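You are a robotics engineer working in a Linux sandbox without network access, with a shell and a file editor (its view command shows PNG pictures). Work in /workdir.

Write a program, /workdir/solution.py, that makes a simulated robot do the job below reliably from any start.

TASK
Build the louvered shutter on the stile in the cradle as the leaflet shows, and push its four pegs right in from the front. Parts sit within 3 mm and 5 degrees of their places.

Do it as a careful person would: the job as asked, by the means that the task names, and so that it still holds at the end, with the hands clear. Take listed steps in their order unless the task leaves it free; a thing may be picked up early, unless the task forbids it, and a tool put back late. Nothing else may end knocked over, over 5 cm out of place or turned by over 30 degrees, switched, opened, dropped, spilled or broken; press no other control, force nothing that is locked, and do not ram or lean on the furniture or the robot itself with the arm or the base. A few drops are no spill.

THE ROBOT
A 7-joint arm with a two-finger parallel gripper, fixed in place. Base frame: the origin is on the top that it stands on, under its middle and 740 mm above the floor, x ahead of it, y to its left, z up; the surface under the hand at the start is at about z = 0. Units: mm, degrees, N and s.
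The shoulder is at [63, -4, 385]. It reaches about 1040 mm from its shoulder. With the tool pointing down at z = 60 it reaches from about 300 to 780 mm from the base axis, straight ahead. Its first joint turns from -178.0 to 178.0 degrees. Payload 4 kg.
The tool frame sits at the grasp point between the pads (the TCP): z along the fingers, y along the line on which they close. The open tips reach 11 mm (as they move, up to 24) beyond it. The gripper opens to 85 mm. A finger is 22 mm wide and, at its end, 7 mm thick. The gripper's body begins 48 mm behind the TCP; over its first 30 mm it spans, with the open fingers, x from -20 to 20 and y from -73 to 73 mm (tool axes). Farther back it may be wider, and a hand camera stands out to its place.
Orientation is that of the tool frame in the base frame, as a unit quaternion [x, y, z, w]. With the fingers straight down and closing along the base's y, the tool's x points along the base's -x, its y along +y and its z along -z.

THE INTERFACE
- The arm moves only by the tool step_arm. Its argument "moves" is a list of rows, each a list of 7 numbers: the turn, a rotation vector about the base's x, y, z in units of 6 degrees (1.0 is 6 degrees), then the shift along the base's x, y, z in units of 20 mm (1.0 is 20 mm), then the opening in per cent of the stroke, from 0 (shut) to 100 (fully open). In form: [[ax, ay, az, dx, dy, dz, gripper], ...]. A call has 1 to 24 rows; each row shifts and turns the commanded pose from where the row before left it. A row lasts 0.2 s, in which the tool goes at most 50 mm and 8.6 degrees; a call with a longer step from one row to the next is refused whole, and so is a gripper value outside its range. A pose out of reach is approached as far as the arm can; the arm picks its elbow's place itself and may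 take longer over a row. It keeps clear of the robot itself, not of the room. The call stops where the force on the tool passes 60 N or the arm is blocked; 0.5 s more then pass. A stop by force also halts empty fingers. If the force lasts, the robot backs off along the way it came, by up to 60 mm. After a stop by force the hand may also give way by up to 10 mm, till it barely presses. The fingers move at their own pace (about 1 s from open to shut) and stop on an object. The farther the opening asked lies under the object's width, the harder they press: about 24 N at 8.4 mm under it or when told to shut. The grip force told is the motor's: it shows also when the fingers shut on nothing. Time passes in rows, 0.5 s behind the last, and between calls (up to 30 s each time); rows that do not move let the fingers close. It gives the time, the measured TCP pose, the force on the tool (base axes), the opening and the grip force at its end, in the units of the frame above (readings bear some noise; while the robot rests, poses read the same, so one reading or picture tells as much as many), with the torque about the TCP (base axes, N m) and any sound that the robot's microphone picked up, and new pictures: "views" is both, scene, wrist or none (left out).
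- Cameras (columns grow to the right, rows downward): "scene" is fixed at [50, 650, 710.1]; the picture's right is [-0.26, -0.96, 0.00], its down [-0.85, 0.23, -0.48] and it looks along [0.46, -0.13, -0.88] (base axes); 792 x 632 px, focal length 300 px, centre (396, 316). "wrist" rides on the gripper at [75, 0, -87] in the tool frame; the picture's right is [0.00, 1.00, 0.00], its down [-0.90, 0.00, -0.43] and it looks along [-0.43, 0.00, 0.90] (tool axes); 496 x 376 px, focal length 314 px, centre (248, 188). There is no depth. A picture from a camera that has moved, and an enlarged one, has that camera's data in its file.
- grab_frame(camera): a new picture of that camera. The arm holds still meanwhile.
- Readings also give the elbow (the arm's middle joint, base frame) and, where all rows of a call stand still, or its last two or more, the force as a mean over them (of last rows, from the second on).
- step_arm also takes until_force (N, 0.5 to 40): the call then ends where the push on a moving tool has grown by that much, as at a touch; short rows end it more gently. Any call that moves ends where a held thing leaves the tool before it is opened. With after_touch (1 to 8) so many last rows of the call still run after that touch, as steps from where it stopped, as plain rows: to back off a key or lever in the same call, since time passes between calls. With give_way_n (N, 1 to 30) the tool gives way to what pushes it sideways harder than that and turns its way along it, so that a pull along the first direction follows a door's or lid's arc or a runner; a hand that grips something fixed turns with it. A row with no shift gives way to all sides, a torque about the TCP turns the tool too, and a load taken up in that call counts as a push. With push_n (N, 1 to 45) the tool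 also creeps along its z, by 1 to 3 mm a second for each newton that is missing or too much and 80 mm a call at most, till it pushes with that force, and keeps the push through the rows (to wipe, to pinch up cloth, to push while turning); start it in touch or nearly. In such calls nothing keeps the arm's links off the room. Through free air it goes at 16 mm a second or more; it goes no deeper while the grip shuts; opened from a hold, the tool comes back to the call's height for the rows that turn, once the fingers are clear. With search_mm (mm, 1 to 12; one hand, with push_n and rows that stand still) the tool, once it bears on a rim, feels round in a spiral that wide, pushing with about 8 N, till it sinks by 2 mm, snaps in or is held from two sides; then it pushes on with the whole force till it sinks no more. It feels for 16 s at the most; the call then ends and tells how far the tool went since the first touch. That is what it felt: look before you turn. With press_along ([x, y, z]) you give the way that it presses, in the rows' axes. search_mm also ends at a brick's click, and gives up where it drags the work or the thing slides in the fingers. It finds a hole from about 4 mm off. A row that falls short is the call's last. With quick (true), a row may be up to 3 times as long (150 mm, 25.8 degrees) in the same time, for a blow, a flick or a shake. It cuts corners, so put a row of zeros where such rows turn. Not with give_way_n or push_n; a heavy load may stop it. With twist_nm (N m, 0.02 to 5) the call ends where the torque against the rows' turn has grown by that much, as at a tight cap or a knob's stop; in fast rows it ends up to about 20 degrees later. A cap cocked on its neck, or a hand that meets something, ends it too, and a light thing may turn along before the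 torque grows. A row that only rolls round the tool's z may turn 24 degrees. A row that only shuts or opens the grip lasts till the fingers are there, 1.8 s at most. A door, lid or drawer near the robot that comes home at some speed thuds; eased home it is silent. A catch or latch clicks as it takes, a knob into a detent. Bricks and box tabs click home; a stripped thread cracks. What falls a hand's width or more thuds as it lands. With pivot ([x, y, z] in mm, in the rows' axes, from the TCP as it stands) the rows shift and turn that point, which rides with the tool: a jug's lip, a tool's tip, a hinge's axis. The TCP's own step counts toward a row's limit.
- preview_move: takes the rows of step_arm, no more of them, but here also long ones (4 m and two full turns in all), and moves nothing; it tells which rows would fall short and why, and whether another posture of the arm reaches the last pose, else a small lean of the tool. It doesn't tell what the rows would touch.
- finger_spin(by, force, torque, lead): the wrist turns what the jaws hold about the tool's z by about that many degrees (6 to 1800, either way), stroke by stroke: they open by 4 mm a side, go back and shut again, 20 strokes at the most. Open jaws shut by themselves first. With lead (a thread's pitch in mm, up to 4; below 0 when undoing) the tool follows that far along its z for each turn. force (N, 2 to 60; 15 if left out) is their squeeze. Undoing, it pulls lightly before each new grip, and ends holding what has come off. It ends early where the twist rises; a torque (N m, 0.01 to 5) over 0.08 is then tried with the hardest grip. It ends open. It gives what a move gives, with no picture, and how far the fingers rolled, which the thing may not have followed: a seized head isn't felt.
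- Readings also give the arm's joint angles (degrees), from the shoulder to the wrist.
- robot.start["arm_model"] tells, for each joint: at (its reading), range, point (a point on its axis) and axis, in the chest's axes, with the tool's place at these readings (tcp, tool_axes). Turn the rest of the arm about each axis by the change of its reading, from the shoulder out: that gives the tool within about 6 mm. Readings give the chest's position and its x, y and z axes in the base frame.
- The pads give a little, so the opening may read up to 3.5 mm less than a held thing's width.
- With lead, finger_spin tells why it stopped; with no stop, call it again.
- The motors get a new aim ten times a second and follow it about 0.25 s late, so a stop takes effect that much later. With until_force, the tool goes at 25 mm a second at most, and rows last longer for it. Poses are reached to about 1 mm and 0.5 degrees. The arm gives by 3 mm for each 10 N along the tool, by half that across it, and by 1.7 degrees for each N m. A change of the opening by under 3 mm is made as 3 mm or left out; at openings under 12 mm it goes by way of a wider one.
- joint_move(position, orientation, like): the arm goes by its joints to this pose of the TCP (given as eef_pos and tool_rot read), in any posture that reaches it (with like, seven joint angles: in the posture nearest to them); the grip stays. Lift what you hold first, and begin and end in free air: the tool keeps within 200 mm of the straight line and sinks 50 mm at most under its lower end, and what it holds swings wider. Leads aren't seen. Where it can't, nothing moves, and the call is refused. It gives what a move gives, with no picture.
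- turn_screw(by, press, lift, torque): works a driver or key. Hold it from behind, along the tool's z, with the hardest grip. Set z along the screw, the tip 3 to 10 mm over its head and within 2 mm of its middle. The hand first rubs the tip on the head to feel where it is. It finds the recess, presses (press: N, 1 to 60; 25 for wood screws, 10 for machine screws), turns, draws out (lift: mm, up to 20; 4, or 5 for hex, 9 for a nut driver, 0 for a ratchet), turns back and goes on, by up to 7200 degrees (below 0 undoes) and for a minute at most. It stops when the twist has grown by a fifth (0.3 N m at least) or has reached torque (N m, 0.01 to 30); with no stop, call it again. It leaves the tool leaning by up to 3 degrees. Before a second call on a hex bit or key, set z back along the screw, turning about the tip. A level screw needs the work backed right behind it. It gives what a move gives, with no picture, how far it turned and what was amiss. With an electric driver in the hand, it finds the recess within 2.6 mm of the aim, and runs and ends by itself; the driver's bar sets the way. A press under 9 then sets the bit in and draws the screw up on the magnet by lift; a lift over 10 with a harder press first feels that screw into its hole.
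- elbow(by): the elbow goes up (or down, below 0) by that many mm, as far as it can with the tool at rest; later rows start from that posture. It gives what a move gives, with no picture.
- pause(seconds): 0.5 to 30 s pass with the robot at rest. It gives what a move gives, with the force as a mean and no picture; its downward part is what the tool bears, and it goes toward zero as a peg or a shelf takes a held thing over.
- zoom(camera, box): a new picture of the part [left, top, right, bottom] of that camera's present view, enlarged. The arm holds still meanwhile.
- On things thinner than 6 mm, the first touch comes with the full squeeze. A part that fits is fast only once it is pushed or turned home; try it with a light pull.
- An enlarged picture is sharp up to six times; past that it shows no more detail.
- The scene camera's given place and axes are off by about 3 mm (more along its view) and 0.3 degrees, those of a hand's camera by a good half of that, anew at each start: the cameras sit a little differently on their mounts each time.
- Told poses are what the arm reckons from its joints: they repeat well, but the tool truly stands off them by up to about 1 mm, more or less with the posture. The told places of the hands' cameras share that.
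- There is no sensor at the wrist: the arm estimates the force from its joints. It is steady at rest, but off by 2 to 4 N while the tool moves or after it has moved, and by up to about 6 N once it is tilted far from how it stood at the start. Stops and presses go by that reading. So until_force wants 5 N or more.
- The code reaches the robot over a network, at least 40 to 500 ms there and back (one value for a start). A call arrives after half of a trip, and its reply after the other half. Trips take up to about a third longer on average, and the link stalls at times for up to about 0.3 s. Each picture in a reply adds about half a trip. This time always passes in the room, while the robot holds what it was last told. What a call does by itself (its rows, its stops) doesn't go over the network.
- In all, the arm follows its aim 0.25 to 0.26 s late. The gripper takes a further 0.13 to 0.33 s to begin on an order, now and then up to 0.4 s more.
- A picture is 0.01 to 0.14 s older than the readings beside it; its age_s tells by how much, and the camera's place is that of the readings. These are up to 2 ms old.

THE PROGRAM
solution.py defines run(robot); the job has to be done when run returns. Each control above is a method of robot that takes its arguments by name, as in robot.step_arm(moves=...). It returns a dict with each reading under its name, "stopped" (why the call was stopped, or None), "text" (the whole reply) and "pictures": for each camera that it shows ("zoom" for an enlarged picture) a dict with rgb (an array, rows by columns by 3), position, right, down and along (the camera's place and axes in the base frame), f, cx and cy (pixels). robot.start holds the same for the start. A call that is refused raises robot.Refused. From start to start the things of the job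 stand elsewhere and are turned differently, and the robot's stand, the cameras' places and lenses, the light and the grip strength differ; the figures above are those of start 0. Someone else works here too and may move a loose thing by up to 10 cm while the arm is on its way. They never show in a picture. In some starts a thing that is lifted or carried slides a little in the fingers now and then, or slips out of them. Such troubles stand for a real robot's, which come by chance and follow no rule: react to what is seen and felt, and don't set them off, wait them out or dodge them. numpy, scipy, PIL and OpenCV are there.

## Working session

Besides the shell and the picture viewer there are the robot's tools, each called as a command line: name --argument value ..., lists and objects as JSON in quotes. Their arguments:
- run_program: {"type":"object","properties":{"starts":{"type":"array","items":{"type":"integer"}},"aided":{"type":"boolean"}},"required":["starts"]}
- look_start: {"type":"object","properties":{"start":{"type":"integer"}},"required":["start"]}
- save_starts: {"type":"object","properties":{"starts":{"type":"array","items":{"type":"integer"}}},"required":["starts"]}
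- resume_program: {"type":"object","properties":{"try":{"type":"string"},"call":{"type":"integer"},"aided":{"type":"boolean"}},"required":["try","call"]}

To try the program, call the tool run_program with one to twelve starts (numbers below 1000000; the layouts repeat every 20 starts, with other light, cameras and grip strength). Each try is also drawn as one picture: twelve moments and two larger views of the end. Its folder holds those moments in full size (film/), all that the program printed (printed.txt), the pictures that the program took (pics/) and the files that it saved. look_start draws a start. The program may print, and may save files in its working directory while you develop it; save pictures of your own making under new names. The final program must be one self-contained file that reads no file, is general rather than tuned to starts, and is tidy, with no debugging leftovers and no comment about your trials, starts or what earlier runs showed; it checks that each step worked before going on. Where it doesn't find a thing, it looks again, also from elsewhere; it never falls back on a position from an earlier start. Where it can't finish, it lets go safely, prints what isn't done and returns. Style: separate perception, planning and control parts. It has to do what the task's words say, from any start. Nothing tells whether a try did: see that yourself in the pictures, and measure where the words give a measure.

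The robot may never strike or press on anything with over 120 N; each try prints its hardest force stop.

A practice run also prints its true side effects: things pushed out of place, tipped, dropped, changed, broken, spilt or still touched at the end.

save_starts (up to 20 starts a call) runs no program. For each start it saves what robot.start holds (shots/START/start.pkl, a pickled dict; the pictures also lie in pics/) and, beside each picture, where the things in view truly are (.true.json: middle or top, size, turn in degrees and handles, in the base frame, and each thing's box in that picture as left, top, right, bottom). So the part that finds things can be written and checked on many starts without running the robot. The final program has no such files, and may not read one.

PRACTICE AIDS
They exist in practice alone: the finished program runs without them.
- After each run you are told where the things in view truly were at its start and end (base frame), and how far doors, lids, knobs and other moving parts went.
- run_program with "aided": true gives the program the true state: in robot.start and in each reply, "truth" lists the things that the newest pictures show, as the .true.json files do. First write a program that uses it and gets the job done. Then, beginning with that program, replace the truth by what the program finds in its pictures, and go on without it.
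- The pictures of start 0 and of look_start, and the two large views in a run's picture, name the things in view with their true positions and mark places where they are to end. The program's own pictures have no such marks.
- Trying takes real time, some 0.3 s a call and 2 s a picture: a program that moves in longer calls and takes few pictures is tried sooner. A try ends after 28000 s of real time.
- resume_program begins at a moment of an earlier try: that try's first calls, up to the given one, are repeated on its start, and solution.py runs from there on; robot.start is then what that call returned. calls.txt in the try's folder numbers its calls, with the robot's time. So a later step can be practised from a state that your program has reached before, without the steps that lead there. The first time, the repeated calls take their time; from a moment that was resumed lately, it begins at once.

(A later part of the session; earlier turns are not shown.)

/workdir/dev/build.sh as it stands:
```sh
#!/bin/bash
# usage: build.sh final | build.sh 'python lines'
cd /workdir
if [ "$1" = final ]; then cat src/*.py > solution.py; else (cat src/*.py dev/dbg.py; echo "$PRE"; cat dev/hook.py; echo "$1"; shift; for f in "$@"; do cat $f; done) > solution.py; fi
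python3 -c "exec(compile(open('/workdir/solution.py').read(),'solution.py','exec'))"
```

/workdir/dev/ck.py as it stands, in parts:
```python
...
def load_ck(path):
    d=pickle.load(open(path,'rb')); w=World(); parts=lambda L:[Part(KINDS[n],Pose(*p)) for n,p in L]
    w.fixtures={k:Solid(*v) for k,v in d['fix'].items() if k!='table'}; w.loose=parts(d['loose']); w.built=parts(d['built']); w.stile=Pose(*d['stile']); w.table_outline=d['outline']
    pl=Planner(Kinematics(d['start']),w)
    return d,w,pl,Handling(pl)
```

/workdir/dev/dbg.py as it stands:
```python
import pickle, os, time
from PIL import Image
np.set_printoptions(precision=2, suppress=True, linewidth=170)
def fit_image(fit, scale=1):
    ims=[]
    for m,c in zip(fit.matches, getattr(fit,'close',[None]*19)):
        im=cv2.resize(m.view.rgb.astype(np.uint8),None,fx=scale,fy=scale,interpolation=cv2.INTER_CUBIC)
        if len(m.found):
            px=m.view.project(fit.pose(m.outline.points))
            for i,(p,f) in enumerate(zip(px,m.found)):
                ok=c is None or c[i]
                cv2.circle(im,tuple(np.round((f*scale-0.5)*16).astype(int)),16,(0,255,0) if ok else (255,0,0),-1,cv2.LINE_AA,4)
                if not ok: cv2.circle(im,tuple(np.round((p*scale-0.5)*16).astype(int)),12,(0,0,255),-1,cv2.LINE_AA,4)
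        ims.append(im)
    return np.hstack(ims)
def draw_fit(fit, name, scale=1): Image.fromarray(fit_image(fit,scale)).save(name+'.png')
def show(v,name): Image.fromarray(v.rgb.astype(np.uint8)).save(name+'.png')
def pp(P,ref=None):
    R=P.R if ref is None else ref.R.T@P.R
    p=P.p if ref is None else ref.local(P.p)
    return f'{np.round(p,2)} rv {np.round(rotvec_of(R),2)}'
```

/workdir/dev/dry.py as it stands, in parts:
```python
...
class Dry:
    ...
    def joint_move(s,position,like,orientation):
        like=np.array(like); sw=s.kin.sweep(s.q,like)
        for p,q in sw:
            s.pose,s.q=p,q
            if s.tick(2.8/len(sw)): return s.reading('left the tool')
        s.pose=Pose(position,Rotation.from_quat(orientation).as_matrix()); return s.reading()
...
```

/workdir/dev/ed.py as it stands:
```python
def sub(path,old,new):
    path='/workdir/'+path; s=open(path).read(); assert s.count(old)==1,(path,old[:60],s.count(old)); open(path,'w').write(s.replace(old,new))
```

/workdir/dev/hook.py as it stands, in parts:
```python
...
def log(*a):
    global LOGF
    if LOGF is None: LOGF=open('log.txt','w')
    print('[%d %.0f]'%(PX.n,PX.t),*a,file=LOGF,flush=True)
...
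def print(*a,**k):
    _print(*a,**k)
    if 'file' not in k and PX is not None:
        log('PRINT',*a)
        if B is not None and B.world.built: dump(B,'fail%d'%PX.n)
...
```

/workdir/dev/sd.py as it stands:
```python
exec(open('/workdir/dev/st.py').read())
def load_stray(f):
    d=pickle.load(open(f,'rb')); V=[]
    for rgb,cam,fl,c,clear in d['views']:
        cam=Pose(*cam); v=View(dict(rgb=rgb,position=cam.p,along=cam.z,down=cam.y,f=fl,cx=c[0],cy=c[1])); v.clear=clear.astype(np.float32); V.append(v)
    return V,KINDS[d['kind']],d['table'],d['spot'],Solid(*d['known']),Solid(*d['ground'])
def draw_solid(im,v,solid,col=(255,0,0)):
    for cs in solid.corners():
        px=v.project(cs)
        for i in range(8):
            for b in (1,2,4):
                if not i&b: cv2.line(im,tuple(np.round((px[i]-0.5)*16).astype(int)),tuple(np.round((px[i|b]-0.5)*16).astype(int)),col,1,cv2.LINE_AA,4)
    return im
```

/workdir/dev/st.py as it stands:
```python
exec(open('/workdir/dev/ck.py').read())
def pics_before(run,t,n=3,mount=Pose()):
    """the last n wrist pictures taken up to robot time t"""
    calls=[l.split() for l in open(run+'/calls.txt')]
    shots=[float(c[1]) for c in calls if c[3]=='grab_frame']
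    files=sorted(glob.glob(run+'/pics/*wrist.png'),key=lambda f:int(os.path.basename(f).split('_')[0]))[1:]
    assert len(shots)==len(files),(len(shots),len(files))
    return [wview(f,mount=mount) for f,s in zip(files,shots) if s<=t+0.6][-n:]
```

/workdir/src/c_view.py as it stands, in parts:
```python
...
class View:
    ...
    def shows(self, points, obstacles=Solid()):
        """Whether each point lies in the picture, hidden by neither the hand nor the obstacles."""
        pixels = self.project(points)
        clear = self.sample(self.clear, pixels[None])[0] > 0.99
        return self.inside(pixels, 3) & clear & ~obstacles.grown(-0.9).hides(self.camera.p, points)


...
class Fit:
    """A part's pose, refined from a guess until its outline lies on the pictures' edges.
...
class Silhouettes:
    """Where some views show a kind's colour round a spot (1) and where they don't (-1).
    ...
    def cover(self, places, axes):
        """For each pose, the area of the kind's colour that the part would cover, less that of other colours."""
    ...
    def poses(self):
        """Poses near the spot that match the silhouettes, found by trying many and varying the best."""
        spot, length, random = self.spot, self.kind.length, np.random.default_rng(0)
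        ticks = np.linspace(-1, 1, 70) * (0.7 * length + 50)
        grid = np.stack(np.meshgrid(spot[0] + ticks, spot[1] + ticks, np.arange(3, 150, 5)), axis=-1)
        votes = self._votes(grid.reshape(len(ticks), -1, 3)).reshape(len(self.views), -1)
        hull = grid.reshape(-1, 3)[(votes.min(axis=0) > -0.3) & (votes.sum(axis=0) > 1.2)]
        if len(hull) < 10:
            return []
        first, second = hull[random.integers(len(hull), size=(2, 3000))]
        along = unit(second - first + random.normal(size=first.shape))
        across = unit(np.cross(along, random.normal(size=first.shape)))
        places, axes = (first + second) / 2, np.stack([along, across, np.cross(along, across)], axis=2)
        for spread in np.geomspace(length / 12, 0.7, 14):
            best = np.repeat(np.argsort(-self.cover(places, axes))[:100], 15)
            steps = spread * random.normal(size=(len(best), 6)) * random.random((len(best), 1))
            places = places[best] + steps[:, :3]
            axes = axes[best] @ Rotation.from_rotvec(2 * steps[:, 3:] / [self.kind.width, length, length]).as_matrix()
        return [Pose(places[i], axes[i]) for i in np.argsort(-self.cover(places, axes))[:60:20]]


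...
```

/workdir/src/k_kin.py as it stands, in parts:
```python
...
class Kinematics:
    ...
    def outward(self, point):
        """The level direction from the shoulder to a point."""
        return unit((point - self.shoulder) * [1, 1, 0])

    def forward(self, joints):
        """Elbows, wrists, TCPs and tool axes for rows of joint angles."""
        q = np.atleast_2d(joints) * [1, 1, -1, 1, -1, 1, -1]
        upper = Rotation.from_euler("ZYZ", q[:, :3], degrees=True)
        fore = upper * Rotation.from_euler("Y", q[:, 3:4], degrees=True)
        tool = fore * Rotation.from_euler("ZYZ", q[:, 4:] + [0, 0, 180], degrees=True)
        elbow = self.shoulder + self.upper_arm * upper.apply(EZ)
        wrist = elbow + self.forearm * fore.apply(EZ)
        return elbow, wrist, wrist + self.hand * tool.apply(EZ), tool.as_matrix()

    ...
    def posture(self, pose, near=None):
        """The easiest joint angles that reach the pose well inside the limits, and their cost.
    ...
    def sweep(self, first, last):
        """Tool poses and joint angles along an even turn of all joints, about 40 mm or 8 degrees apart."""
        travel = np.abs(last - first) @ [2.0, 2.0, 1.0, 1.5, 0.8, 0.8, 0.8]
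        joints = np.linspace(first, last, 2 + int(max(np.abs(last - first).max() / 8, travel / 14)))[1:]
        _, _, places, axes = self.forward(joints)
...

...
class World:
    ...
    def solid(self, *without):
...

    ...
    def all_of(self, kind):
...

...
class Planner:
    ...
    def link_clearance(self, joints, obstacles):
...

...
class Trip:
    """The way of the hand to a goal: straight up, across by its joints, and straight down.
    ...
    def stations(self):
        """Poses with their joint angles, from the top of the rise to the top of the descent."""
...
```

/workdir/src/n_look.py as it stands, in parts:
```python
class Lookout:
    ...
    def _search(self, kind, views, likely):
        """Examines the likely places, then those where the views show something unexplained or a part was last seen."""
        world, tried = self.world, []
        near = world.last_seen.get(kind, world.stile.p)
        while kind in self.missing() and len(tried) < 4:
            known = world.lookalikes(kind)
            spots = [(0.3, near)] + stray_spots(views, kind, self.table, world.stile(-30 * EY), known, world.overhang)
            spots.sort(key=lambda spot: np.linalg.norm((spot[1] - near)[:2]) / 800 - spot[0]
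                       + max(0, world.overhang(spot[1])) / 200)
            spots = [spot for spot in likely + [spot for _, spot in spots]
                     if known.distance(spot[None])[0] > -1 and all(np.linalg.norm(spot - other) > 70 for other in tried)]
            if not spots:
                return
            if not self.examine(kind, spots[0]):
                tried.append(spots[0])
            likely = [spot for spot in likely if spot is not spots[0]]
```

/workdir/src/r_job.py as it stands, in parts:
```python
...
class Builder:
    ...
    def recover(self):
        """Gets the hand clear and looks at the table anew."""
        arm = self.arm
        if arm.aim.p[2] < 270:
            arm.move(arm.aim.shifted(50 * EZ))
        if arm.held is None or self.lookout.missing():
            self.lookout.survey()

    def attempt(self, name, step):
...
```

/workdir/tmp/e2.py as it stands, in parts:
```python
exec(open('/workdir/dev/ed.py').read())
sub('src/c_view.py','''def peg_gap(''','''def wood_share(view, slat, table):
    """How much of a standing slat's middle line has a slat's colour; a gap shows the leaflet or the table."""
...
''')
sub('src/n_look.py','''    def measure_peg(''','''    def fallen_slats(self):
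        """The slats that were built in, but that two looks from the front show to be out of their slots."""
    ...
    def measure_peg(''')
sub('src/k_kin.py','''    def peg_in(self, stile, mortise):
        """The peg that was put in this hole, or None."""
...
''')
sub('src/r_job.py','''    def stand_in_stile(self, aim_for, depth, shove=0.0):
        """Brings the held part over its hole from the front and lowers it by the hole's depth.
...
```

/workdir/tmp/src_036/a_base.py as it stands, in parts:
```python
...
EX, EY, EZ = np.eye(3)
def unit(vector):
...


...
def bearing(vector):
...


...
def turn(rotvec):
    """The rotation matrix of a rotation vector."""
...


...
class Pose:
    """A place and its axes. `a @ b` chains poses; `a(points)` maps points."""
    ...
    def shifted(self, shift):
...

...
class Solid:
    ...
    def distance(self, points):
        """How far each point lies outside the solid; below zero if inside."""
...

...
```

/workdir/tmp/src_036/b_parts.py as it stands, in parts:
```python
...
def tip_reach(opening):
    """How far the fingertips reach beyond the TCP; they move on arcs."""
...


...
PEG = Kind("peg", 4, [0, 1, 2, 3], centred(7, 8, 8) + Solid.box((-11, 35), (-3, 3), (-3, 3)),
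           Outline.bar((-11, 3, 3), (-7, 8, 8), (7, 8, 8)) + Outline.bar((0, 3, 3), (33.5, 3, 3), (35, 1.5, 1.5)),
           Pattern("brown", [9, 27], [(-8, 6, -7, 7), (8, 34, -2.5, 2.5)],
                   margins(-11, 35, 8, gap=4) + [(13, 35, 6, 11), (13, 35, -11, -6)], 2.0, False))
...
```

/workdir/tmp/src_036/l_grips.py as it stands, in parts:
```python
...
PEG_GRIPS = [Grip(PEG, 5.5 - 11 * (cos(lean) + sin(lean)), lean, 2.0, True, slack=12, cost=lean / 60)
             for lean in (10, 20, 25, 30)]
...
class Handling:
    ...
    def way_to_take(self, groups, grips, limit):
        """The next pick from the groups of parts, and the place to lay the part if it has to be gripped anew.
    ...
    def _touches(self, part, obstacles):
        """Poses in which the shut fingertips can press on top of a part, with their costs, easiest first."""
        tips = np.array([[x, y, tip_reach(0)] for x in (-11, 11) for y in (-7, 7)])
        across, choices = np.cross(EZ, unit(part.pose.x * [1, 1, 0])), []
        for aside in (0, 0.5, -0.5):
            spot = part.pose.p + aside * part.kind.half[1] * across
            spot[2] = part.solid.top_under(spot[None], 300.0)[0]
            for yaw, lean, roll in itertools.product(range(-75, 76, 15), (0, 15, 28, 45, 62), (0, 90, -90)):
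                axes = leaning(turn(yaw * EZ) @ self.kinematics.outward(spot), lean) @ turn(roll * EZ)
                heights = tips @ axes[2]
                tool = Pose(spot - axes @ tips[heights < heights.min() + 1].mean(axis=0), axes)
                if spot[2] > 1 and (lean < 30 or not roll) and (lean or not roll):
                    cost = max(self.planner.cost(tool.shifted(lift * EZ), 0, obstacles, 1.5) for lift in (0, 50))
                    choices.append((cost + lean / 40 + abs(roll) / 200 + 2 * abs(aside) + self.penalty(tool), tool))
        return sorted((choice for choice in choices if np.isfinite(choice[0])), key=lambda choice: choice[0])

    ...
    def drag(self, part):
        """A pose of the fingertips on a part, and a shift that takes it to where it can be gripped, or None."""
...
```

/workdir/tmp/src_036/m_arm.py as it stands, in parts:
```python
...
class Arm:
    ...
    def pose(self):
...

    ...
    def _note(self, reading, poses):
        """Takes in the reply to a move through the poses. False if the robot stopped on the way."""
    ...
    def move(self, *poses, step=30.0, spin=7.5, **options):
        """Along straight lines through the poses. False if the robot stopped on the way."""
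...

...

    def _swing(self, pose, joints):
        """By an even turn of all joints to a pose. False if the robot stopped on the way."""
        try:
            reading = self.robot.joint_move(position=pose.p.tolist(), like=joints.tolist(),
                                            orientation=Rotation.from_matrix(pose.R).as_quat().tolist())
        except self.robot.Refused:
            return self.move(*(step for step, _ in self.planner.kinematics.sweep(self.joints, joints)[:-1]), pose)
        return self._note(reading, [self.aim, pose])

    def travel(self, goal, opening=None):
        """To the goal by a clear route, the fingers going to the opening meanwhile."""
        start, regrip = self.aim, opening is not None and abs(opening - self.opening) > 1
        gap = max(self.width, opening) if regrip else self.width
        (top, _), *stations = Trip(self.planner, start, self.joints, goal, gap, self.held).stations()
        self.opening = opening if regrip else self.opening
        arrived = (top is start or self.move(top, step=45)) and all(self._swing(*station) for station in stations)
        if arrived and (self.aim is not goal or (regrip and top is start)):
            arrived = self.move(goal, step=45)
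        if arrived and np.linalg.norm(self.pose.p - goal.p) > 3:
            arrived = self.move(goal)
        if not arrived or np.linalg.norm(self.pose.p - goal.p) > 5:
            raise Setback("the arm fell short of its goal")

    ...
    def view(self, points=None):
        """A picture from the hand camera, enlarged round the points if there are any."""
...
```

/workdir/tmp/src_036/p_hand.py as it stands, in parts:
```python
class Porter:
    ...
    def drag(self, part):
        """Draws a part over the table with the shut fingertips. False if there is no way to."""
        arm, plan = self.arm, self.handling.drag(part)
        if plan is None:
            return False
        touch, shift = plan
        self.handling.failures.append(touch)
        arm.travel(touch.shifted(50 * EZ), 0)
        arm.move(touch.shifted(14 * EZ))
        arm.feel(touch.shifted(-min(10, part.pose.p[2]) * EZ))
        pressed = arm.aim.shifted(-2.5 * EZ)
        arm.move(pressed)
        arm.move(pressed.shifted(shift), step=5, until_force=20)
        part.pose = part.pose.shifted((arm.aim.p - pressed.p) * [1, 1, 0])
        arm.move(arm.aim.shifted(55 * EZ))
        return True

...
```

```bash
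cd /workdir; cat dev/sv.py; OMP_NUM_THREADS=1 python3 dev/sv.py runs/036_start56/stray686.pkl runs/036_start56/stray703.pkl runs/036_start56/stray771.pkl
```

```text
# usage: sv.py stray.pkl... : redo find_stray, draw each view with the result (red) and known solids near (blue)
exec(open('/workdir/dev/sd.py').read())
rows=[]
for f in sys.argv[1:]:
    V,kind,table,spot,known,ground=load_stray(f); t=time.time(); r=find_stray(V,kind,table,spot,known,ground)
    print(f,r and (r.pose.p.round(1),r.pose.x.round(2),r.pose.z.round(2)),'%.0fs'%(time.time()-t)); row=[]
    for v in V:
        im=np.ascontiguousarray(v.rgb.astype(np.uint8))
        if r: draw_solid(im,v,r.solid)
        row.append(im)
    while len(row)<3: row.append(row[0]*0)
    rows.append(np.hstack(row))
Image.fromarray(np.vstack(rows)).save('/workdir/tmp/m.png')
runs/036_start56/stray686.pkl None 3s
runs/036_start56/stray703.pkl None 3s
runs/036_start56/stray771.pkl None 3s
```

View /workdir/tmp/m.png

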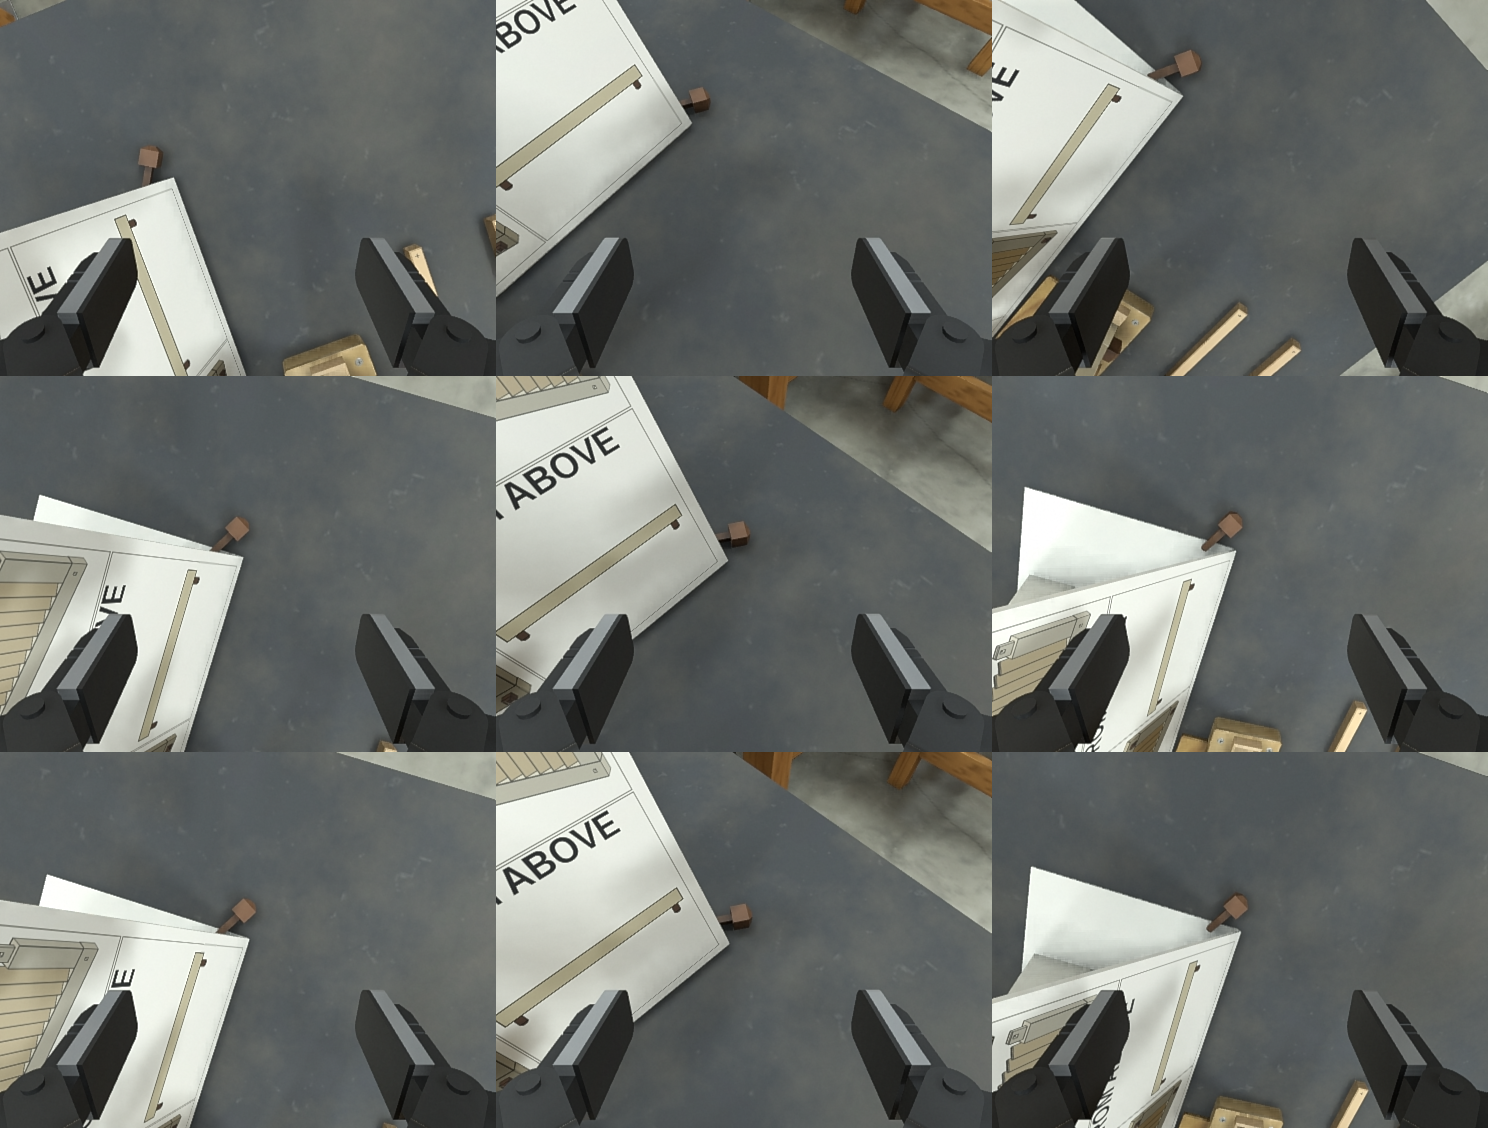

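```bash
cd /workdir; cat dev/sd.py | head -30; cat > tmp/t55.py <<'E'
exec(open('/workdir/dev/sd.py').read())
V,kind,table,spot,known,ground=load_stray('runs/036_start56/stray703.pkl')
S=Silhouettes(V,kind,table,known,spot)
ps=S.poses(); print([(p.p.round(),p.x.round(2),p.z.round(2)) for p in ps])
rows=[np.hstack([np.repeat(((m+1)*127)[...,None],3,2).astype(np.uint8) for m in S.maps])]
best=[]
for a in range(0,360,15):
    g=Pose([233,703,8],turn(a*EZ)); f=Fit(V,kind,g,(4,4,4,10,3,3),(5.0,2.5,1.2,0.8),ground)
    print(a,round(f.support,2),round(f.end_support,2),f.count,round(f.merit),f.pose.p.round(1),S.cover(f.pose.p[None],f.pose.R[None]).round()); best.append(f)
f=max(best,key=lambda f:f.merit); rows.append(fit_image(f))
Image.fromarray(np.vstack(rows)).save('tmp/m.png')
E
OMP_NUM_THREADS=1 python3 tmp/t55.py
```

```text
exec(open('/workdir/dev/st.py').read())
def load_stray(f):
    d=pickle.load(open(f,'rb')); V=[]
    for rgb,cam,fl,c,clear in d['views']:
        cam=Pose(*cam); v=View(dict(rgb=rgb,position=cam.p,along=cam.z,down=cam.y,f=fl,cx=c[0],cy=c[1])); v.clear=clear.astype(np.float32); V.append(v)
    return V,KINDS[d['kind']],d['table'],d['spot'],Solid(*d['known']),Solid(*d['ground'])
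def draw_solid(im,v,solid,col=(255,0,0)):
    for cs in solid.corners():
        px=v.project(cs)
        for i in range(8):
            for b in (1,2,4):
                if not i&b: cv2.line(im,tuple(np.round((px[i]-0.5)*16).astype(int)),tuple(np.round((px[i|b]-0.5)*16).astype(int)),col,1,cv2.LINE_AA,4)
    return im
[(array([235., 703.,  10.]), array([ 0.05, -0.3 ,  0.95]), array([ 0.83, -0.52, -0.2 ])), (array([235., 703.,  10.]), array([ 0.05, -0.3 ,  0.95]), array([ 0.83, -0.52, -0.21])), (array([235., 703.,  10.]), array([ 0.06, -0.3 ,  0.95]), array([ 0.83, -0.52, -0.21]))]
0 0.31 0.48 80 36 [235.9 701.7  10.7] [89.]
15 0.25 0.41 65 23 [236.1 702.    9.5] [90.]
30 0.25 0.38 66 23 [236.7 703.9   9.6] [73.]
45 0.46 0.57 124 90 [234.1 702.4   9. ] [101.]
60 0.46 0.57 123 89 [234.1 702.4   9. ] [101.]
75 0.34 0.47 88 44 [234.2 703.3   8.6] [101.]
90 0.29 0.39 74 29 [234.4 704.1   8.2] [100.]
105 0.3 0.48 78 35 [232.8 704.9   7. ] [79.]
120 0.3 0.39 82 35 [233.9 704.5   8. ] [92.]
135 0.39 0.5 105 61 [233.7 703.5   8. ] [95.]
150 0.41 0.56 111 72 [234.  704.1   8.6] [94.]
165 0.43 0.64 115 81 [233.5 703.6   7.8] [97.]
180 0.34 0.48 86 43 [233.  703.8   7.5] [97.]
195 0.35 0.49 82 43 [232.9 703.6   7.6] [104.]
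210 0.4 0.5 94 57 [233.6 702.4   8.5] [126.]
225 0.86 0.87 185 296 [234.1 702.3   9.1] [166.]
240 0.86 0.85 190 303 [234.  702.3   8.9] [167.]
255 0.87 0.83 190 302 [233.9 702.4   8.8] [167.]
270 0.49 0.58 103 79 [234.8 701.9   9.8] [149.]
285 0.43 0.49 89 57 [236.  701.2  11.6] [144.]
300 0.39 0.46 99 57 [236.2 701.5  11.3] [141.]
315 0.4 0.61 110 71 [235.  702.5  10.1] [102.]
330 0.42 0.57 115 76 [235.6 703.2  10.4] [91.]
345 0.34 0.47 86 43 [234.7 702.4   9. ] [96.]
```

View /workdir/tmp/m.png

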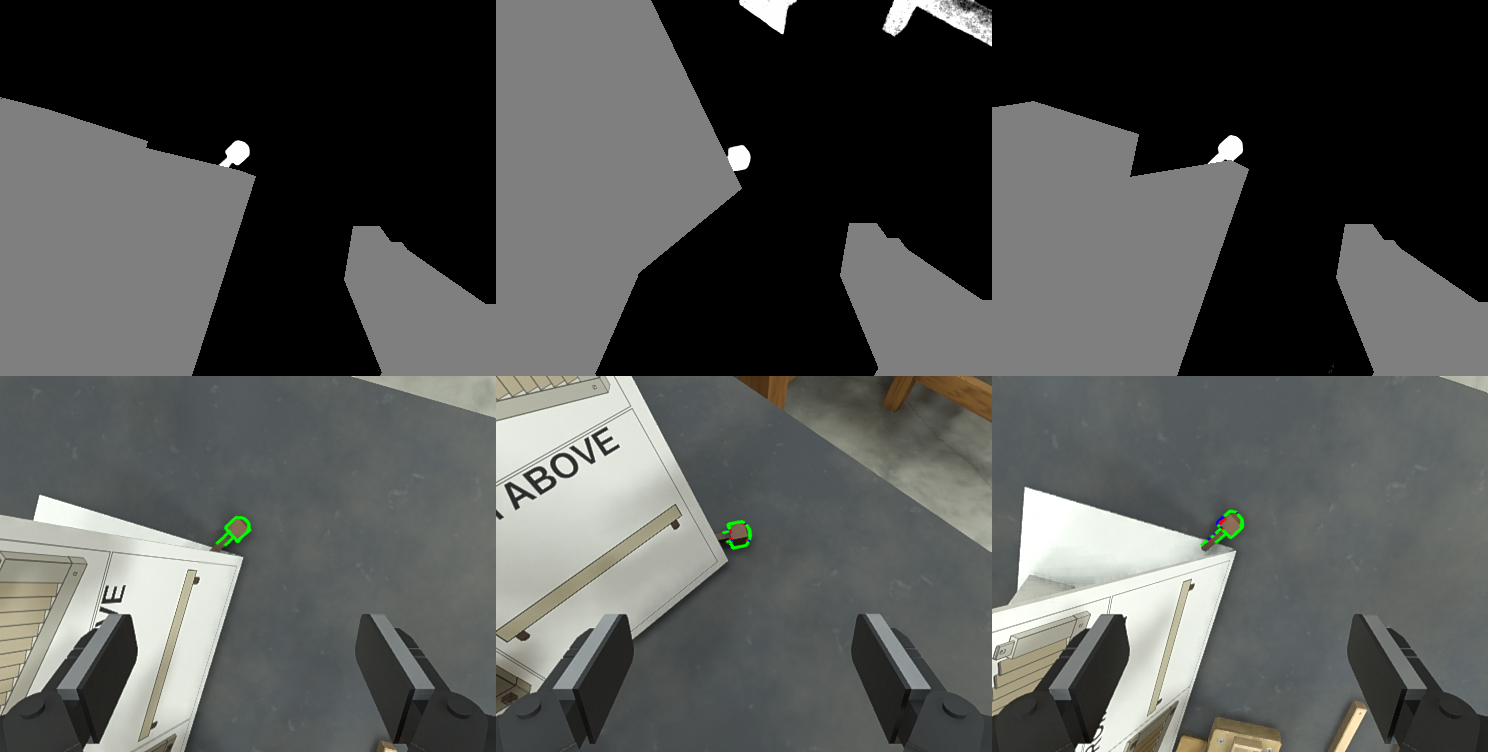

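```bash
cd /workdir; cat dev/sall.py; python3 - <<'E'
exec(open('/workdir/dev/ed.py').read())
sub('src/c_view.py','''        return [Pose(places[i], axes[i]) for i in np.argsort(-self.cover(places, axes))[:60:20]]
''','''        poses = [Pose(places[i], axes[i]) for i in np.argsort(-self.cover(places, axes))[:60:20]]
        level = np.array([turn(angle * EZ) for angle in range(0, 360, 10)])
        return poses + [Pose(poses[0].p, level[self.cover(np.tile(poses[0].p, (len(level), 1)), level).argmax()])]
''')
sub('src/c_view.py','''found by trying many and varying the best."""''','''by trying many and varying the best; the last is level."""''')
E
grep -n "by trying many" src/c_view.py | awk '{print length($0)}'; ls runs/*/stray*.pkl | wc -l; OMP_NUM_THREADS=1 python3 dev/sv.py runs/036_start56/stray686.pkl runs/036_start56/stray703.pkl runs/036_start56/stray771.pkl
```

```text
# usage: sall.py part(0/1) : old vs new find_stray on the saved cases
exec(open('/workdir/dev/sd.py').read())
old={}; src=open('/workdir/tmp/src_031/c_view.py').read(); G=dict(globals()); exec(src,G)
files=sorted(f for f in glob.glob('/workdir/runs/0*/stray*.pkl') if f.split('/')[3][:3]>='024')[int(sys.argv[1])::2]
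def q(V,r,ground):
    if not r: return 'None'.ljust(52)
    f=Fit(V,r.kind,r.pose,(.01,.01,.01,.01,.01,.01),(0.8,),ground); return '%s s%d roll%3.0f %.2f %.2f %4d'%(r.pose.p.round().astype(int),r.side,np.degrees(np.arcsin(abs((r.pose@quarter_turns(r.side)).y[2]))),f.support,f.end_support,f.count)
n=0
for f in files:
    try: V,kind,table,spot,known,ground=load_stray(f)
    except Exception as e: continue
    a=G['find_stray'](V,kind,table,spot,known,ground); t=time.time(); b=find_stray(V,kind,table,spot,known,ground); t=time.time()-t; n+=1
    if bool(a)!=bool(b) or (a and not (a.lies_like(b.pose,1.5) or Part(kind,a.pose.reversed()).lies_like(b.pose,1.5) or np.linalg.norm(a.pose.p-b.pose.p)<1)):
        print(f[14:-4],kind.name[:5],q(V,a,ground),'|',q(V,b,ground),'%.0fs'%t,flush=True)
print(n,'cases')
121
523
runs/036_start56/stray686.pkl (array([234. , 702.2,   8.3]), array([-0.53, -0.85,  0.01]), array([ 0.03, -0.01,  1.  ])) 3s
runs/036_start56/stray703.pkl (array([234. , 702.3,   8.9]), array([-0.53, -0.85,  0.  ]), array([0., 0., 1.])) 3s
runs/036_start56/stray771.pkl (array([234.4, 702.4,   9.1]), array([-0.53, -0.85, -0.02]), array([-0.02, -0.01,  1.  ])) 3s
```

```bash
cd /workdir; sed -i 's#tmp/src_031#tmp/src_036#; s#>=.024.)\[int(sys.argv\[1\])::2\]#>="035")#' dev/sall.py; (OMP_NUM_THREADS=1 python3 dev/sall.py 0 > tmp/sall.txt 2>&1 &); python3 - <<'E'
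exec(open('/workdir/dev/ed.py').read())
sub('src/c_view.py','''that match the silhouettes, by trying many and varying the best; the last is level."""''','''that match the silhouettes, from trying many and varying the best; one is level."""''')
sub('src/l_grips.py','''        """Poses in which the shut fingertips can press on top of a part, with their costs, easiest first."""
        tips = np.array([[x, y, tip_reach(0)] for x in (-11, 11) for y in (-7, 7)])
        across, choices = np.cross(EZ, unit(part.pose.x * [1, 1, 0])), []
        for aside in (0, 0.5, -0.5):
            spot = part.pose.p + aside * part.kind.half[1] * across
''','''        """Poses in which the shut fingertips can press on top of a part, with their costs, easiest first.

        A peg is best pressed on its shank, since its head tends to roll.
        """
        tips = np.array([[x, y, tip_reach(0)] for x in (-11, 11) for y in (-7, 7)])
        across, choices = np.cross(EZ, unit(part.pose.x * [1, 1, 0])) * part.kind.half[1] / 2, []
        shank = [(part.pose(19 * EX), -3)] if part.kind is PEG else []
        for spot, doubt in shank + [(part.pose.p + side * across, abs(side)) for side in (0, 1, -1)]:
''')
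sub('src/l_grips.py','''abs(roll) / 200 + 2 * abs(aside) + self''','''abs(roll) / 200 + doubt + self''')
E
cat > tmp/t56.py <<'E'
exec(open('/workdir/dev/ck.py').read())
d,w,pl,h=load_ck('runs/036_start56/ck_peg4.pkl')
peg=w.all_of(PEG)[0]; ob=w.solid(peg)
for c,t in h._touches(peg,ob)[:8]: print(round(c,1),t.p.round(),t.z.round(2),t.x.round(2))
r=h.drag(peg); print(r[0].p,r[0].z,r[1])
d,w,pl,h=load_ck('runs/036_start56/ck_fail856.pkl')
s,j,g,o=d['trip']; print(Pose(*s).p,Pose(*s).z,j,Pose(*g).p,o)
t=Trip(pl,Pose(*s),j,Pose(*g),o,None); print(t.rooms, pl.link_clearance(j,w.solid()), pl.kinematics.posture(Pose(*s)))
try: t.stations()
except Setback as e: print(e)
print({k:[x is not None for x in v] for k,v in t.tops.items()})
E
OMP_NUM_THREADS=1 python3 tmp/t56.py; tail -n +836 runs/036_start56/calls.txt
```

```text
1.4 [209. 731.  41.] [-0.35  0.31 -0.88] [0.66 0.75 0.  ]
2.2 [210. 732.  41.] [-0.42  0.21 -0.88] [0.44 0.9  0.  ]
2.4 [210. 734.  41.] [-0.35  0.31 -0.88] [0.66 0.75 0.  ]
2.4 [207. 727.  41.] [-0.35  0.31 -0.88] [0.66 0.75 0.  ]
2.9 [208. 728.  41.] [-0.42  0.21 -0.88] [0.44 0.9  0.  ]
4.5 [210. 732.  41.] [-0.42  0.21 -0.88] [-0.44 -0.9   0.  ]
5.2 [208. 728.  41.] [-0.42  0.21 -0.88] [-0.44 -0.9   0.  ]
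[208.86 730.74  40.68] [-0.35  0.31 -0.88] [108.19 -62.61  -0.01]
[266.55  90.48 448.08] [ 0.08  0.03 -1.  ] [173.3  29.4  70.6 125.8 -37.2  59.6  45.4] [338.95 640.06 185.2 ] 85.1
[array([128.61, 128.61]), array([110.24, 133.18])] 163.2371915716113 (array([ 23.65, -15.71,   0.  , 111.83,   0.  ,  78.88,   0.  ]), np.float64(0.0))
no clear route
{0: [True, True], 64: [True, True], 85: [True, True], 115: [True, True], 150: [True, True], 195: [True, True], 245: [True, True], 300: [True, True], 360: [True, True], 430: [True, True]}
836 1832.5 s step_arm
837 1835.4 s step_arm
838 1840.2 s step_arm
839 1842.4 s step_arm
840 1843.3 s step_arm
841 1844.2 s step_arm
842 1875.1 s step_arm
```

```bash
cd /workdir; python3 - <<'E'
exec(open('/workdir/dev/ed.py').read())
sub('src/l_grips.py','''        shank = [(part.pose(19 * EX), -3)] if part.kind is PEG else []
''','''        shank = [(part.pose(19 * EX), -3), (part.pose(4.5 * EX), -1)] if part.kind is PEG else []
''')
sub('src/l_grips.py','A peg is best pressed on its shank, since its head tends to roll.','A peg is best pressed on or near its shank, since its head tends to roll.')
sub('src/m_arm.py','''    def travel(self, goal, opening=None):
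''','''    def unwind(self):
        """Takes the arm to its easiest posture for the present pose, if its shoulder has got far from that."""
        joints = self.planner.kinematics.posture(self.aim)[0]
        if joints is not None and np.abs(joints - self.joints)[:3].max() > 80:
            self._change_posture(self.aim, joints)

    def travel(self, goal, opening=None):
''')
sub('src/m_arm.py','''    def _swing(self, pose, joints):
        """By an even turn of all joints to a pose. False if the robot stopped on the way."""
        try:
            reading = self.robot.joint_move(position=pose.p.tolist(), like=joints.tolist(),
                                            orientation=Rotation.from_matrix(pose.R).as_quat().tolist())
        except self.robot.Refused:
            return self.move(*(step for step, _ in self.planner.kinematics.sweep(self.joints, joints)[:-1]), pose)
        return self._note(reading, [self.aim, pose])
''','''    def _change_posture(self, pose, joints):
        """By the joints to a pose. False if the robot stopped on the way, None if it refused to go."""
        try:
            reading = self.robot.joint_move(position=pose.p.tolist(), like=joints.tolist(),
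                                            orientation=Rotation.from_matrix(pose.R).as_quat().tolist())
        except self.robot.Refused:
            return None
        return self._note(reading, [self.aim, pose])

    def _swing(self, pose, joints):
        """Along the way of an even turn of all joints to a pose. False if the robot stopped on the way."""
        arrived = self._change_posture(pose, joints)
        if arrived is None:
            return self.move(*(step for step, _ in self.planner.kinematics.sweep(self.joints, joints)[:-1]), pose)
        return arrived
''')
sub('src/r_job.py','''            arm.move(arm.aim.shifted(50 * EZ))
        if arm.held is None or''','''            arm.move(arm.aim.shifted(50 * EZ))
        else:
            arm.unwind()
        if arm.held is None or''')
sub('src/n_look.py','''            spots = [spot for spot in likely + [spot for _, spot in spots]
                     if known.distance(spot[None])[0] > -1 and all(np.linalg.norm(spot - other) > 70 for other in tried)]
''','''            spots = [spot for spot in likely + [spot for _, spot in spots]
                     if known.distance(spot[None])[0] > -1 and self.planner.kinematics.faces(spot)
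                     and all(np.linalg.norm(spot - other) > 70 for other in tried)]
''')
sub('src/k_kin.py','''    def forward(self, joints):
''','''    def faces(self, point):
        """Whether the arm can turn toward a point without meeting the post of its stand."""
        return -140 < bearing(self.outward(point)) < 100

    def forward(self, joints):
''')
E
cat > tmp/t56.py <<'E'
exec(open('/workdir/dev/ck.py').read())
d,w,pl,h=load_ck('runs/036_start56/ck_peg4.pkl')
peg=w.all_of(PEG)[0]; ob=w.solid(peg)
for c,t in h._touches(peg,ob)[:4]: print(round(c,1),t.p.round(),t.z.round(2),t.x.round(2))
r=h.drag(peg); print(r[0].p,r[0].z,r[1])
peg.pose=Pose([234,702.3,8.3],turn(238*EZ)); peg.stray=True
print(h.way_to_take([[peg]],PEG_GRIPS,4.0))
r=h.drag(peg); print(r and (r[0].p,r[0].z,r[1]))
E
OMP_NUM_THREADS=1 python3 tmp/t56.py; grep -n "def bearing" -A3 src/a_base.py; cat dev/turntest.py | head -30; grep -n "^66[0-9] " runs/036_start56/calls.txt
```

```text
1.2 [205. 734.  41.] [-0.42  0.2  -0.88] [0.44 0.9  0.  ]
1.4 [209. 731.  41.] [-0.35  0.31 -0.88] [0.66 0.75 0.  ]
2.2 [210. 732.  41.] [-0.42  0.21 -0.88] [0.44 0.9  0.  ]
2.4 [210. 734.  41.] [-0.35  0.31 -0.88] [0.66 0.75 0.  ]
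[205.43 733.51  40.68] [-0.42  0.2  -0.88] [108.19 -62.61  -0.01]
(None, None)
(array([233.75, 702.72,  41.52]), array([-0.13,  0.22, -0.97]), array([42.47, 42.38,  0.01]))
43:def bearing(vector):
44-    return float(np.degrees(np.arctan2(vector[1], vector[0])))
45-
46-
# practice only: tip parts onto wrong sides and let the program put them right
class Any(Part):
    side=property(lambda s:1)
def spoil(b,kind):
    part=b.world.all_of(kind)[0]; side=part.side; keep=TURNING_GRIPS[kind]
    TURNING_GRIPS[kind]=[Grip(kind,0,lean,2*kind.half[2-side%2]-10,side=side+4,cost=abs(lean)/30) for lean in (0,25,-25)]
    part.__class__=Any
    try: ok=b.porter.turn_over(part)
    finally: TURNING_GRIPS[kind]=keep; part.__class__=Part
    b.world.lose(part); b.lookout.examine(kind,part.pose.p); 
    log('SPOILED',kind.name,ok,[p.side for p in b.world.all_of(kind)])
    b.world.loose.sort(key=lambda p:not p.stray)
def AFTER(b):
    for kind,n in ((UPPER_STILE,1),)*3:
        def bad():
            for _ in range(n): spoil(b,kind)
        def good():
            b.porter.fetch(kind,PLAIN_GRIPS[kind]); b.porter.put_aside(); log('GOOD',kind.name)
        b.attempt('spoil',bad); b.attempt('fix',good)
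    b.withdraw()
UNTIL='rail 1'
660:660 1352.9 s step_arm
661:661 1354.8 s step_arm
662:662 1356.1 s step_arm
663:663 1357.8 s step_arm
664:664 1361.6 s joint_move
665:665 1363.3 s step_arm
666:666 1365.8 s step_arm
667:667 1371.5 s step_arm
668:668 1373.0 s step_arm
669:669 1374.0 s step_arm
```

```bash
cd /workdir; cat >> dev/hook.py <<'E'

if 'NOHOOK' not in globals():
    _ws=wood_share
    def wood_share(view,slat,table):
        r=_ws(view,slat,table); log('wood',round(float(r),2),'seen',int(view.shows(slat.pose(np.linspace(-62,-12,21)[:,None]*EX)).sum())); return r
E
dev/build.sh "RESUME=('/workdir/runs/036_start56/ck_peg4.pkl','peg 4')"
```

```text
(no output)
```

resume_program --try "036_start56" --call 669

```text
start 56: the program ran to its end; ended at 1556 s after 81 calls; force stops 1, the hardest at 60 N; side effects: none; picture: runs/037_start56/film.png
truly, at the start (base frame, mm): upper shutter stile middle [306.0, -140.0, 18.0], turned 174.0 degrees; tenoned shutter rail middle [448.0, 572.0, 15.0], turned 90.0 degrees; tenoned shutter rail middle [456.0, 705.0, 15.0], turned 62.0 degrees; louver slat middle [460.0, -47.0, 15.0], turned 97.0 degrees; louver slat middle [459.0, 28.0, 15.0], turned 88.0 degrees; louver slat middle [456.0, 81.0, 15.0], turned 92.0 degrees; louver slat middle [468.0, 146.0, 15.0], turned 92.0 degrees; louver slat middle [450.0, 209.0, 15.0], turned 91.0 degrees; louver slat middle [447.0, 265.0, 15.0], turned 85.0 degrees; louver slat middle [465.0, 328.0, 15.0], turned 89.0 degrees; louver slat middle [455.0, 383.0, 15.0], turned 91.0 degrees; louver slat middle [473.0, 435.0, 15.0], turned 92.0 degrees; louver slat middle [477.0, 505.0, 15.0], turned 94.0 degrees; square walnut peg middle [296.0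, 498.0, 8.0], turned 6.0 degrees; square walnut peg middle [355.0, 497.0, 8.0], turned 68.0 degrees; square walnut peg middle [314.0, 645.0, 8.0], turned 125.0 degrees
truly, at the end (base frame, mm): upper shutter stile middle [315.0, 260.0, 196.0], turned -90.0 degrees; tenoned shutter rail middle [315.0, 88.0, 116.0], turned 90.0 degrees; tenoned shutter rail middle [315.0, 432.0, 116.0], turned 90.0 degrees; louver slat middle [315.0, 130.0, 116.0], turned 125.0 degrees; louver slat middle [315.0, 275.0, 116.0], turned -55.0 degrees; louver slat middle [315.0, 304.0, 116.0], turned 125.0 degrees; louver slat middle [315.0, 159.0, 116.0], turned -55.0 degrees; louver slat middle [315.0, 188.0, 116.0], turned -55.0 degrees; louver slat middle [315.0, 217.0, 116.0], turned -55.0 degrees; louver slat middle [315.0, 246.0, 116.0], turned 125.0 degrees; louver slat middle [315.0, 362.0, 116.0], turned -55.0 degrees; louver slat middle [255.0, 367.0, 3.0], turned 177.0 degrees; louver slat middle [315.0, 391.0, 116.0], turned -55.0 degrees; square walnut peg middle [325.0, 89.0, 195.0], turned -90.0 degrees; square walnut peg middle [325.0, 433.0, 37.0], turned 90.0 degrees; square walnut peg middle [325.0, 88.0, 37.0], turned 90.0 degrees
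calls 750 time 1556.0
```

```bash
cd /workdir; cut -c1-230 runs/037_start56/log.txt; cat tmp/sall.txt
```

```text
[669 1374] ===== peg 4
[669 1374] turnplan peg 0 None
[669 1374] dragplan peg (array([205., 734.,  41.]), array([-0.42,  0.2 , -0.88]), array([108., -63.,  -0.]))
[674 1385] feel 5.8 err [0.1 1.5 5.6] F [ 1.7 -3.1  6.8] T [0.04, 0.36, 0.24]
[685 1411] fit lying peg [ 0.09 -0.02 -0.62] rv [-0.24  0.18 -0.04] sup 0.93 end 0.90 n 247
[685 1411] stray peg [313. 672.   8.] 3 ('[239.05 720.23   8.  ] rv [  0.    0.  148.9]', array([-0.86,  0.52,  0.  ]), array([0., 0., 1.]))
[685 1411] turnplan peg 0 None
[685 1411] dragplan peg (array([222., 730.,  36.]), array([-0.19,  0.18, -0.97]), array([ 42., -42.,  -0.]))
[689 1425] feel 4.6 err [-0.3  1.2  4. ] F [ 0.3 -3.4  6.1] T [0.04, 0.29, 0.33]
[691 1427] STOP stopped in row 6: the force on the tool passed its limit at 60 N (the readings are from after the stop); the commanded pose is now the measured one F [1.5, -0.7, -0.7]
[699 1446] fit lying peg [ 0.08 -0.11 -0.89] rv [-1.67 -0.16  0.21] sup 0.92 end 0.89 n 234
[699 1446] stray peg [250. 710.   8.] 3 ('[255.11 706.16   8.  ] rv [  0.    0.  138.3]', array([-0.75,  0.67,  0.  ]), array([0., 0., 1.]))
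[699 1446] turnplan peg 0 None
[699 1446] dragplan peg (array([238., 722.,  37.]), array([-0.19,  0.18, -0.97]), array([ 24., -24.,  -0.]))
[703 1457] feel 5.6 err [-0.1  0.5  5. ] F [ 1.  -4.   7.6] T [0.11, 0.26, 0.26]
[713 1480] fit lying peg [ 0.01 -0.04 -1.04] rv [ 0.4   0.19 -0.09] sup 0.95 end 0.92 n 243
[713 1480] stray peg [279. 682.   8.] 3 ('[280.04 680.06   8.  ] rv [  0.     0.   135.47]', array([-0.71,  0.7 ,  0.  ]), array([0., 0., 1.]))
[716 1494] fit lying peg [1.15 0.8  0.  ] rv [ 0.    0.   -0.03] sup 0.97 end 0.98 n 85
[717 1497] feel 0.7 err [0.4 0.4 0.4] F [ 1.5 -0.6 -0.1] T [0.05, 0.13, 0.16]
[718 1499] opening 0 -> 16.0 grip 32.9
[722 1505] fit held peg [-0.47  0.29  0.43] rv [ 0.02 -0.06  0.1 ] sup 0.89 end 0.86 n 39
[722 1505] fit built upper stile [ 0.59 -0.35  0.48] rv [-0.   -0.   -0.01] sup 1.00 end 1.00 n 20
[725 1510] feel 0.2 err [ 0.1  0.1 -0.3] F [ 3.3 -1.6 -0.8] T [0.44, 0.38, 0.02]
[726 1512] feel -0.2 err [-0.1  0.2 -0.1] F [ 3.  -0.1 -0.7] T [0.23, 0.53, 0.11]
[727 1513] opening 21.0 -> 20.7 grip 0.0
[731 1524] feel -0.6 err [ 0.4 -0.1 -0.3] F [ 1.9 -0.7  0.3] T [0.07, 0.35, 0.28]
[732 1530] opening 0 -> 47.6 grip 33.1
[733 1531] opening 85.0 -> 85.1 grip 0.1
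[734 1532] pinch -0.4
[734 1532] ===== checking the pegs
[738 1538] fit built lower stile [0.63 0.16 0.39] rv [ 0.    0.   -0.01] sup 1.00 end 1.00 n 28
[738 1538] gap 0.8
[741 1544] travel [362. 445. 184.] err [0.4 0.4 1.4] q [ 53  50  -1  72  -4  67 -24]
[742 1544] fit built lower stile [-0.43 -0.09 -0.11] rv [-0.  0. -0.] sup 0.96 end 1.00 n 24
[742 1544] gap 0.6
[746 1550] fit built upper stile [-1.19  0.61 -2.97] rv [ 0.   -0.   -0.05] sup 0.67 end 0.76 n 46
[746 1550] gap 1.0
[748 1554] fit built upper stile [ 0.14  0.6  -1.29] rv [ 0.    0.   -0.12] sup 0.64 end 0.70 n 44
[748 1554] gap 0.7
[750 1556] PRINT calls 750 time 1556.0
035_start39/stray249 peg [703 354   9] s0 roll  4 0.53 0.78   63 | [705 355   8] s0 roll  0 0.88 0.97  119 3s
035_start50/stray834 peg [306 495   8] s0 roll  0 0.83 0.78  232 | [305 495   6] s0 roll  0 0.90 0.94  223 3s
036_start56/stray686 peg None                                                 | [234 702   8] s0 roll  2 0.91 0.91  186 3s
036_start56/stray703 peg None                                                 | [234 702   9] s0 roll  0 0.86 0.85  189 4s
036_start56/stray709 peg None                                                 | [234 702   9] s0 roll  2 0.90 0.90  184 3s
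036_start56/stray771 peg None                                                 | [234 702   9] s0 roll  1 0.92 0.92  189 3s
036_start56/stray777 peg None                                                 | [234 702   9] s0 roll  2 0.90 0.91  185 3s
036_start56/stray830 peg None                                                 | [234 702   9] s0 roll  0 0.85 0.85  188 3s
036_start56/stray836 peg None                                                 | [234 702   9] s0 roll  2 0.93 0.95  192 3s
163 cases
```

```bash
cd /workdir; sed -i 's/arm.move(pressed.shifted(shift), step=5, until_force=20)/arm.move(pressed.shifted(shift), step=3, until_force=20)/' src/p_hand.py; dev/build.sh "RESUME=('/workdir/runs/036_start56/ck_upperstile.pkl','upper stile'); UNTIL='peg 1'"
```

```text
(no output)
```

resume_program --try "036_start56" --call 484

```text
start 56: the program ran to its end; ended at 1424 s after 180 calls; force stops 0; side effects: none; picture: runs/038_start56/film.png
truly, at the start (base frame, mm): upper shutter stile middle [306.0, -140.0, 18.0], turned 174.0 degrees; tenoned shutter rail middle [448.0, 572.0, 15.0], turned 90.0 degrees; tenoned shutter rail middle [456.0, 705.0, 15.0], turned 62.0 degrees; louver slat middle [460.0, -47.0, 15.0], turned 97.0 degrees; louver slat middle [459.0, 28.0, 15.0], turned 88.0 degrees; louver slat middle [456.0, 81.0, 15.0], turned 92.0 degrees; louver slat middle [468.0, 146.0, 15.0], turned 92.0 degrees; louver slat middle [450.0, 209.0, 15.0], turned 91.0 degrees; louver slat middle [447.0, 265.0, 15.0], turned 85.0 degrees; louver slat middle [465.0, 328.0, 15.0], turned 89.0 degrees; louver slat middle [455.0, 383.0, 15.0], turned 91.0 degrees; louver slat middle [473.0, 435.0, 15.0], turned 92.0 degrees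; louver slat middle [477.0, 505.0, 15.0], turned 94.0 degrees; square walnut peg middle [296.0, 498.0, 8.0], turned 6.0 degrees; square walnut peg middle [355.0, 497.0, 8.0], turned 68.0 degrees; square walnut peg middle [314.0, 645.0, 8.0], turned 125.0 degrees
truly, at the end (base frame, mm): upper shutter stile middle [306.0, -140.0, 18.0], turned 174.0 degrees; tenoned shutter rail middle [315.0, 88.0, 116.0], turned 90.0 degrees; tenoned shutter rail middle [315.0, 432.0, 116.0], turned 90.0 degrees; louver slat middle [318.0, 132.0, 116.0], turned 125.0 degrees; louver slat middle [318.0, 277.0, 116.0], turned -55.0 degrees; louver slat middle [315.0, 303.0, 116.0], turned 125.0 degrees; louver slat middle [318.0, 161.0, 116.0], turned -55.0 degrees; louver slat middle [318.0, 190.0, 116.0], turned -55.0 degrees; louver slat middle [317.0, 218.0, 116.0], turned -55.0 degrees; louver slat middle [315.0, 246.0, 116.0], turned 125.0 degrees; louver slat middle [311.0, 360.0, 116.0], turned -55.0 degrees; louver slat middle [255.0, 367.0, 3.0], turned 177.0 degrees; louver slat middle [317.0, 393.0, 116.0], turned -55.0 degrees; square walnut peg middle [296.0, 498.0, 8.0], turned 6.0 degrees; square walnut peg middle [355.0, 497.0, 8.0], turned 68.0 degrees; square walnut peg middle [314.0, 645.0, 8.0], turned 125.0 degrees
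upper stile: no slat is to be seen
upper stile: no way to take the slat
upper stile: no way to take the slat
upper stile: no way to take the slat
upper stile: no way to take the slat
upper stile: no way to take the slat
upper stile: no way to take the slat
upper stile: no way to take the slat
upper stile: no way to take the slat
upper stile: no way to take the slat
FAILED at upper stile
calls 664 time 1423.8
```

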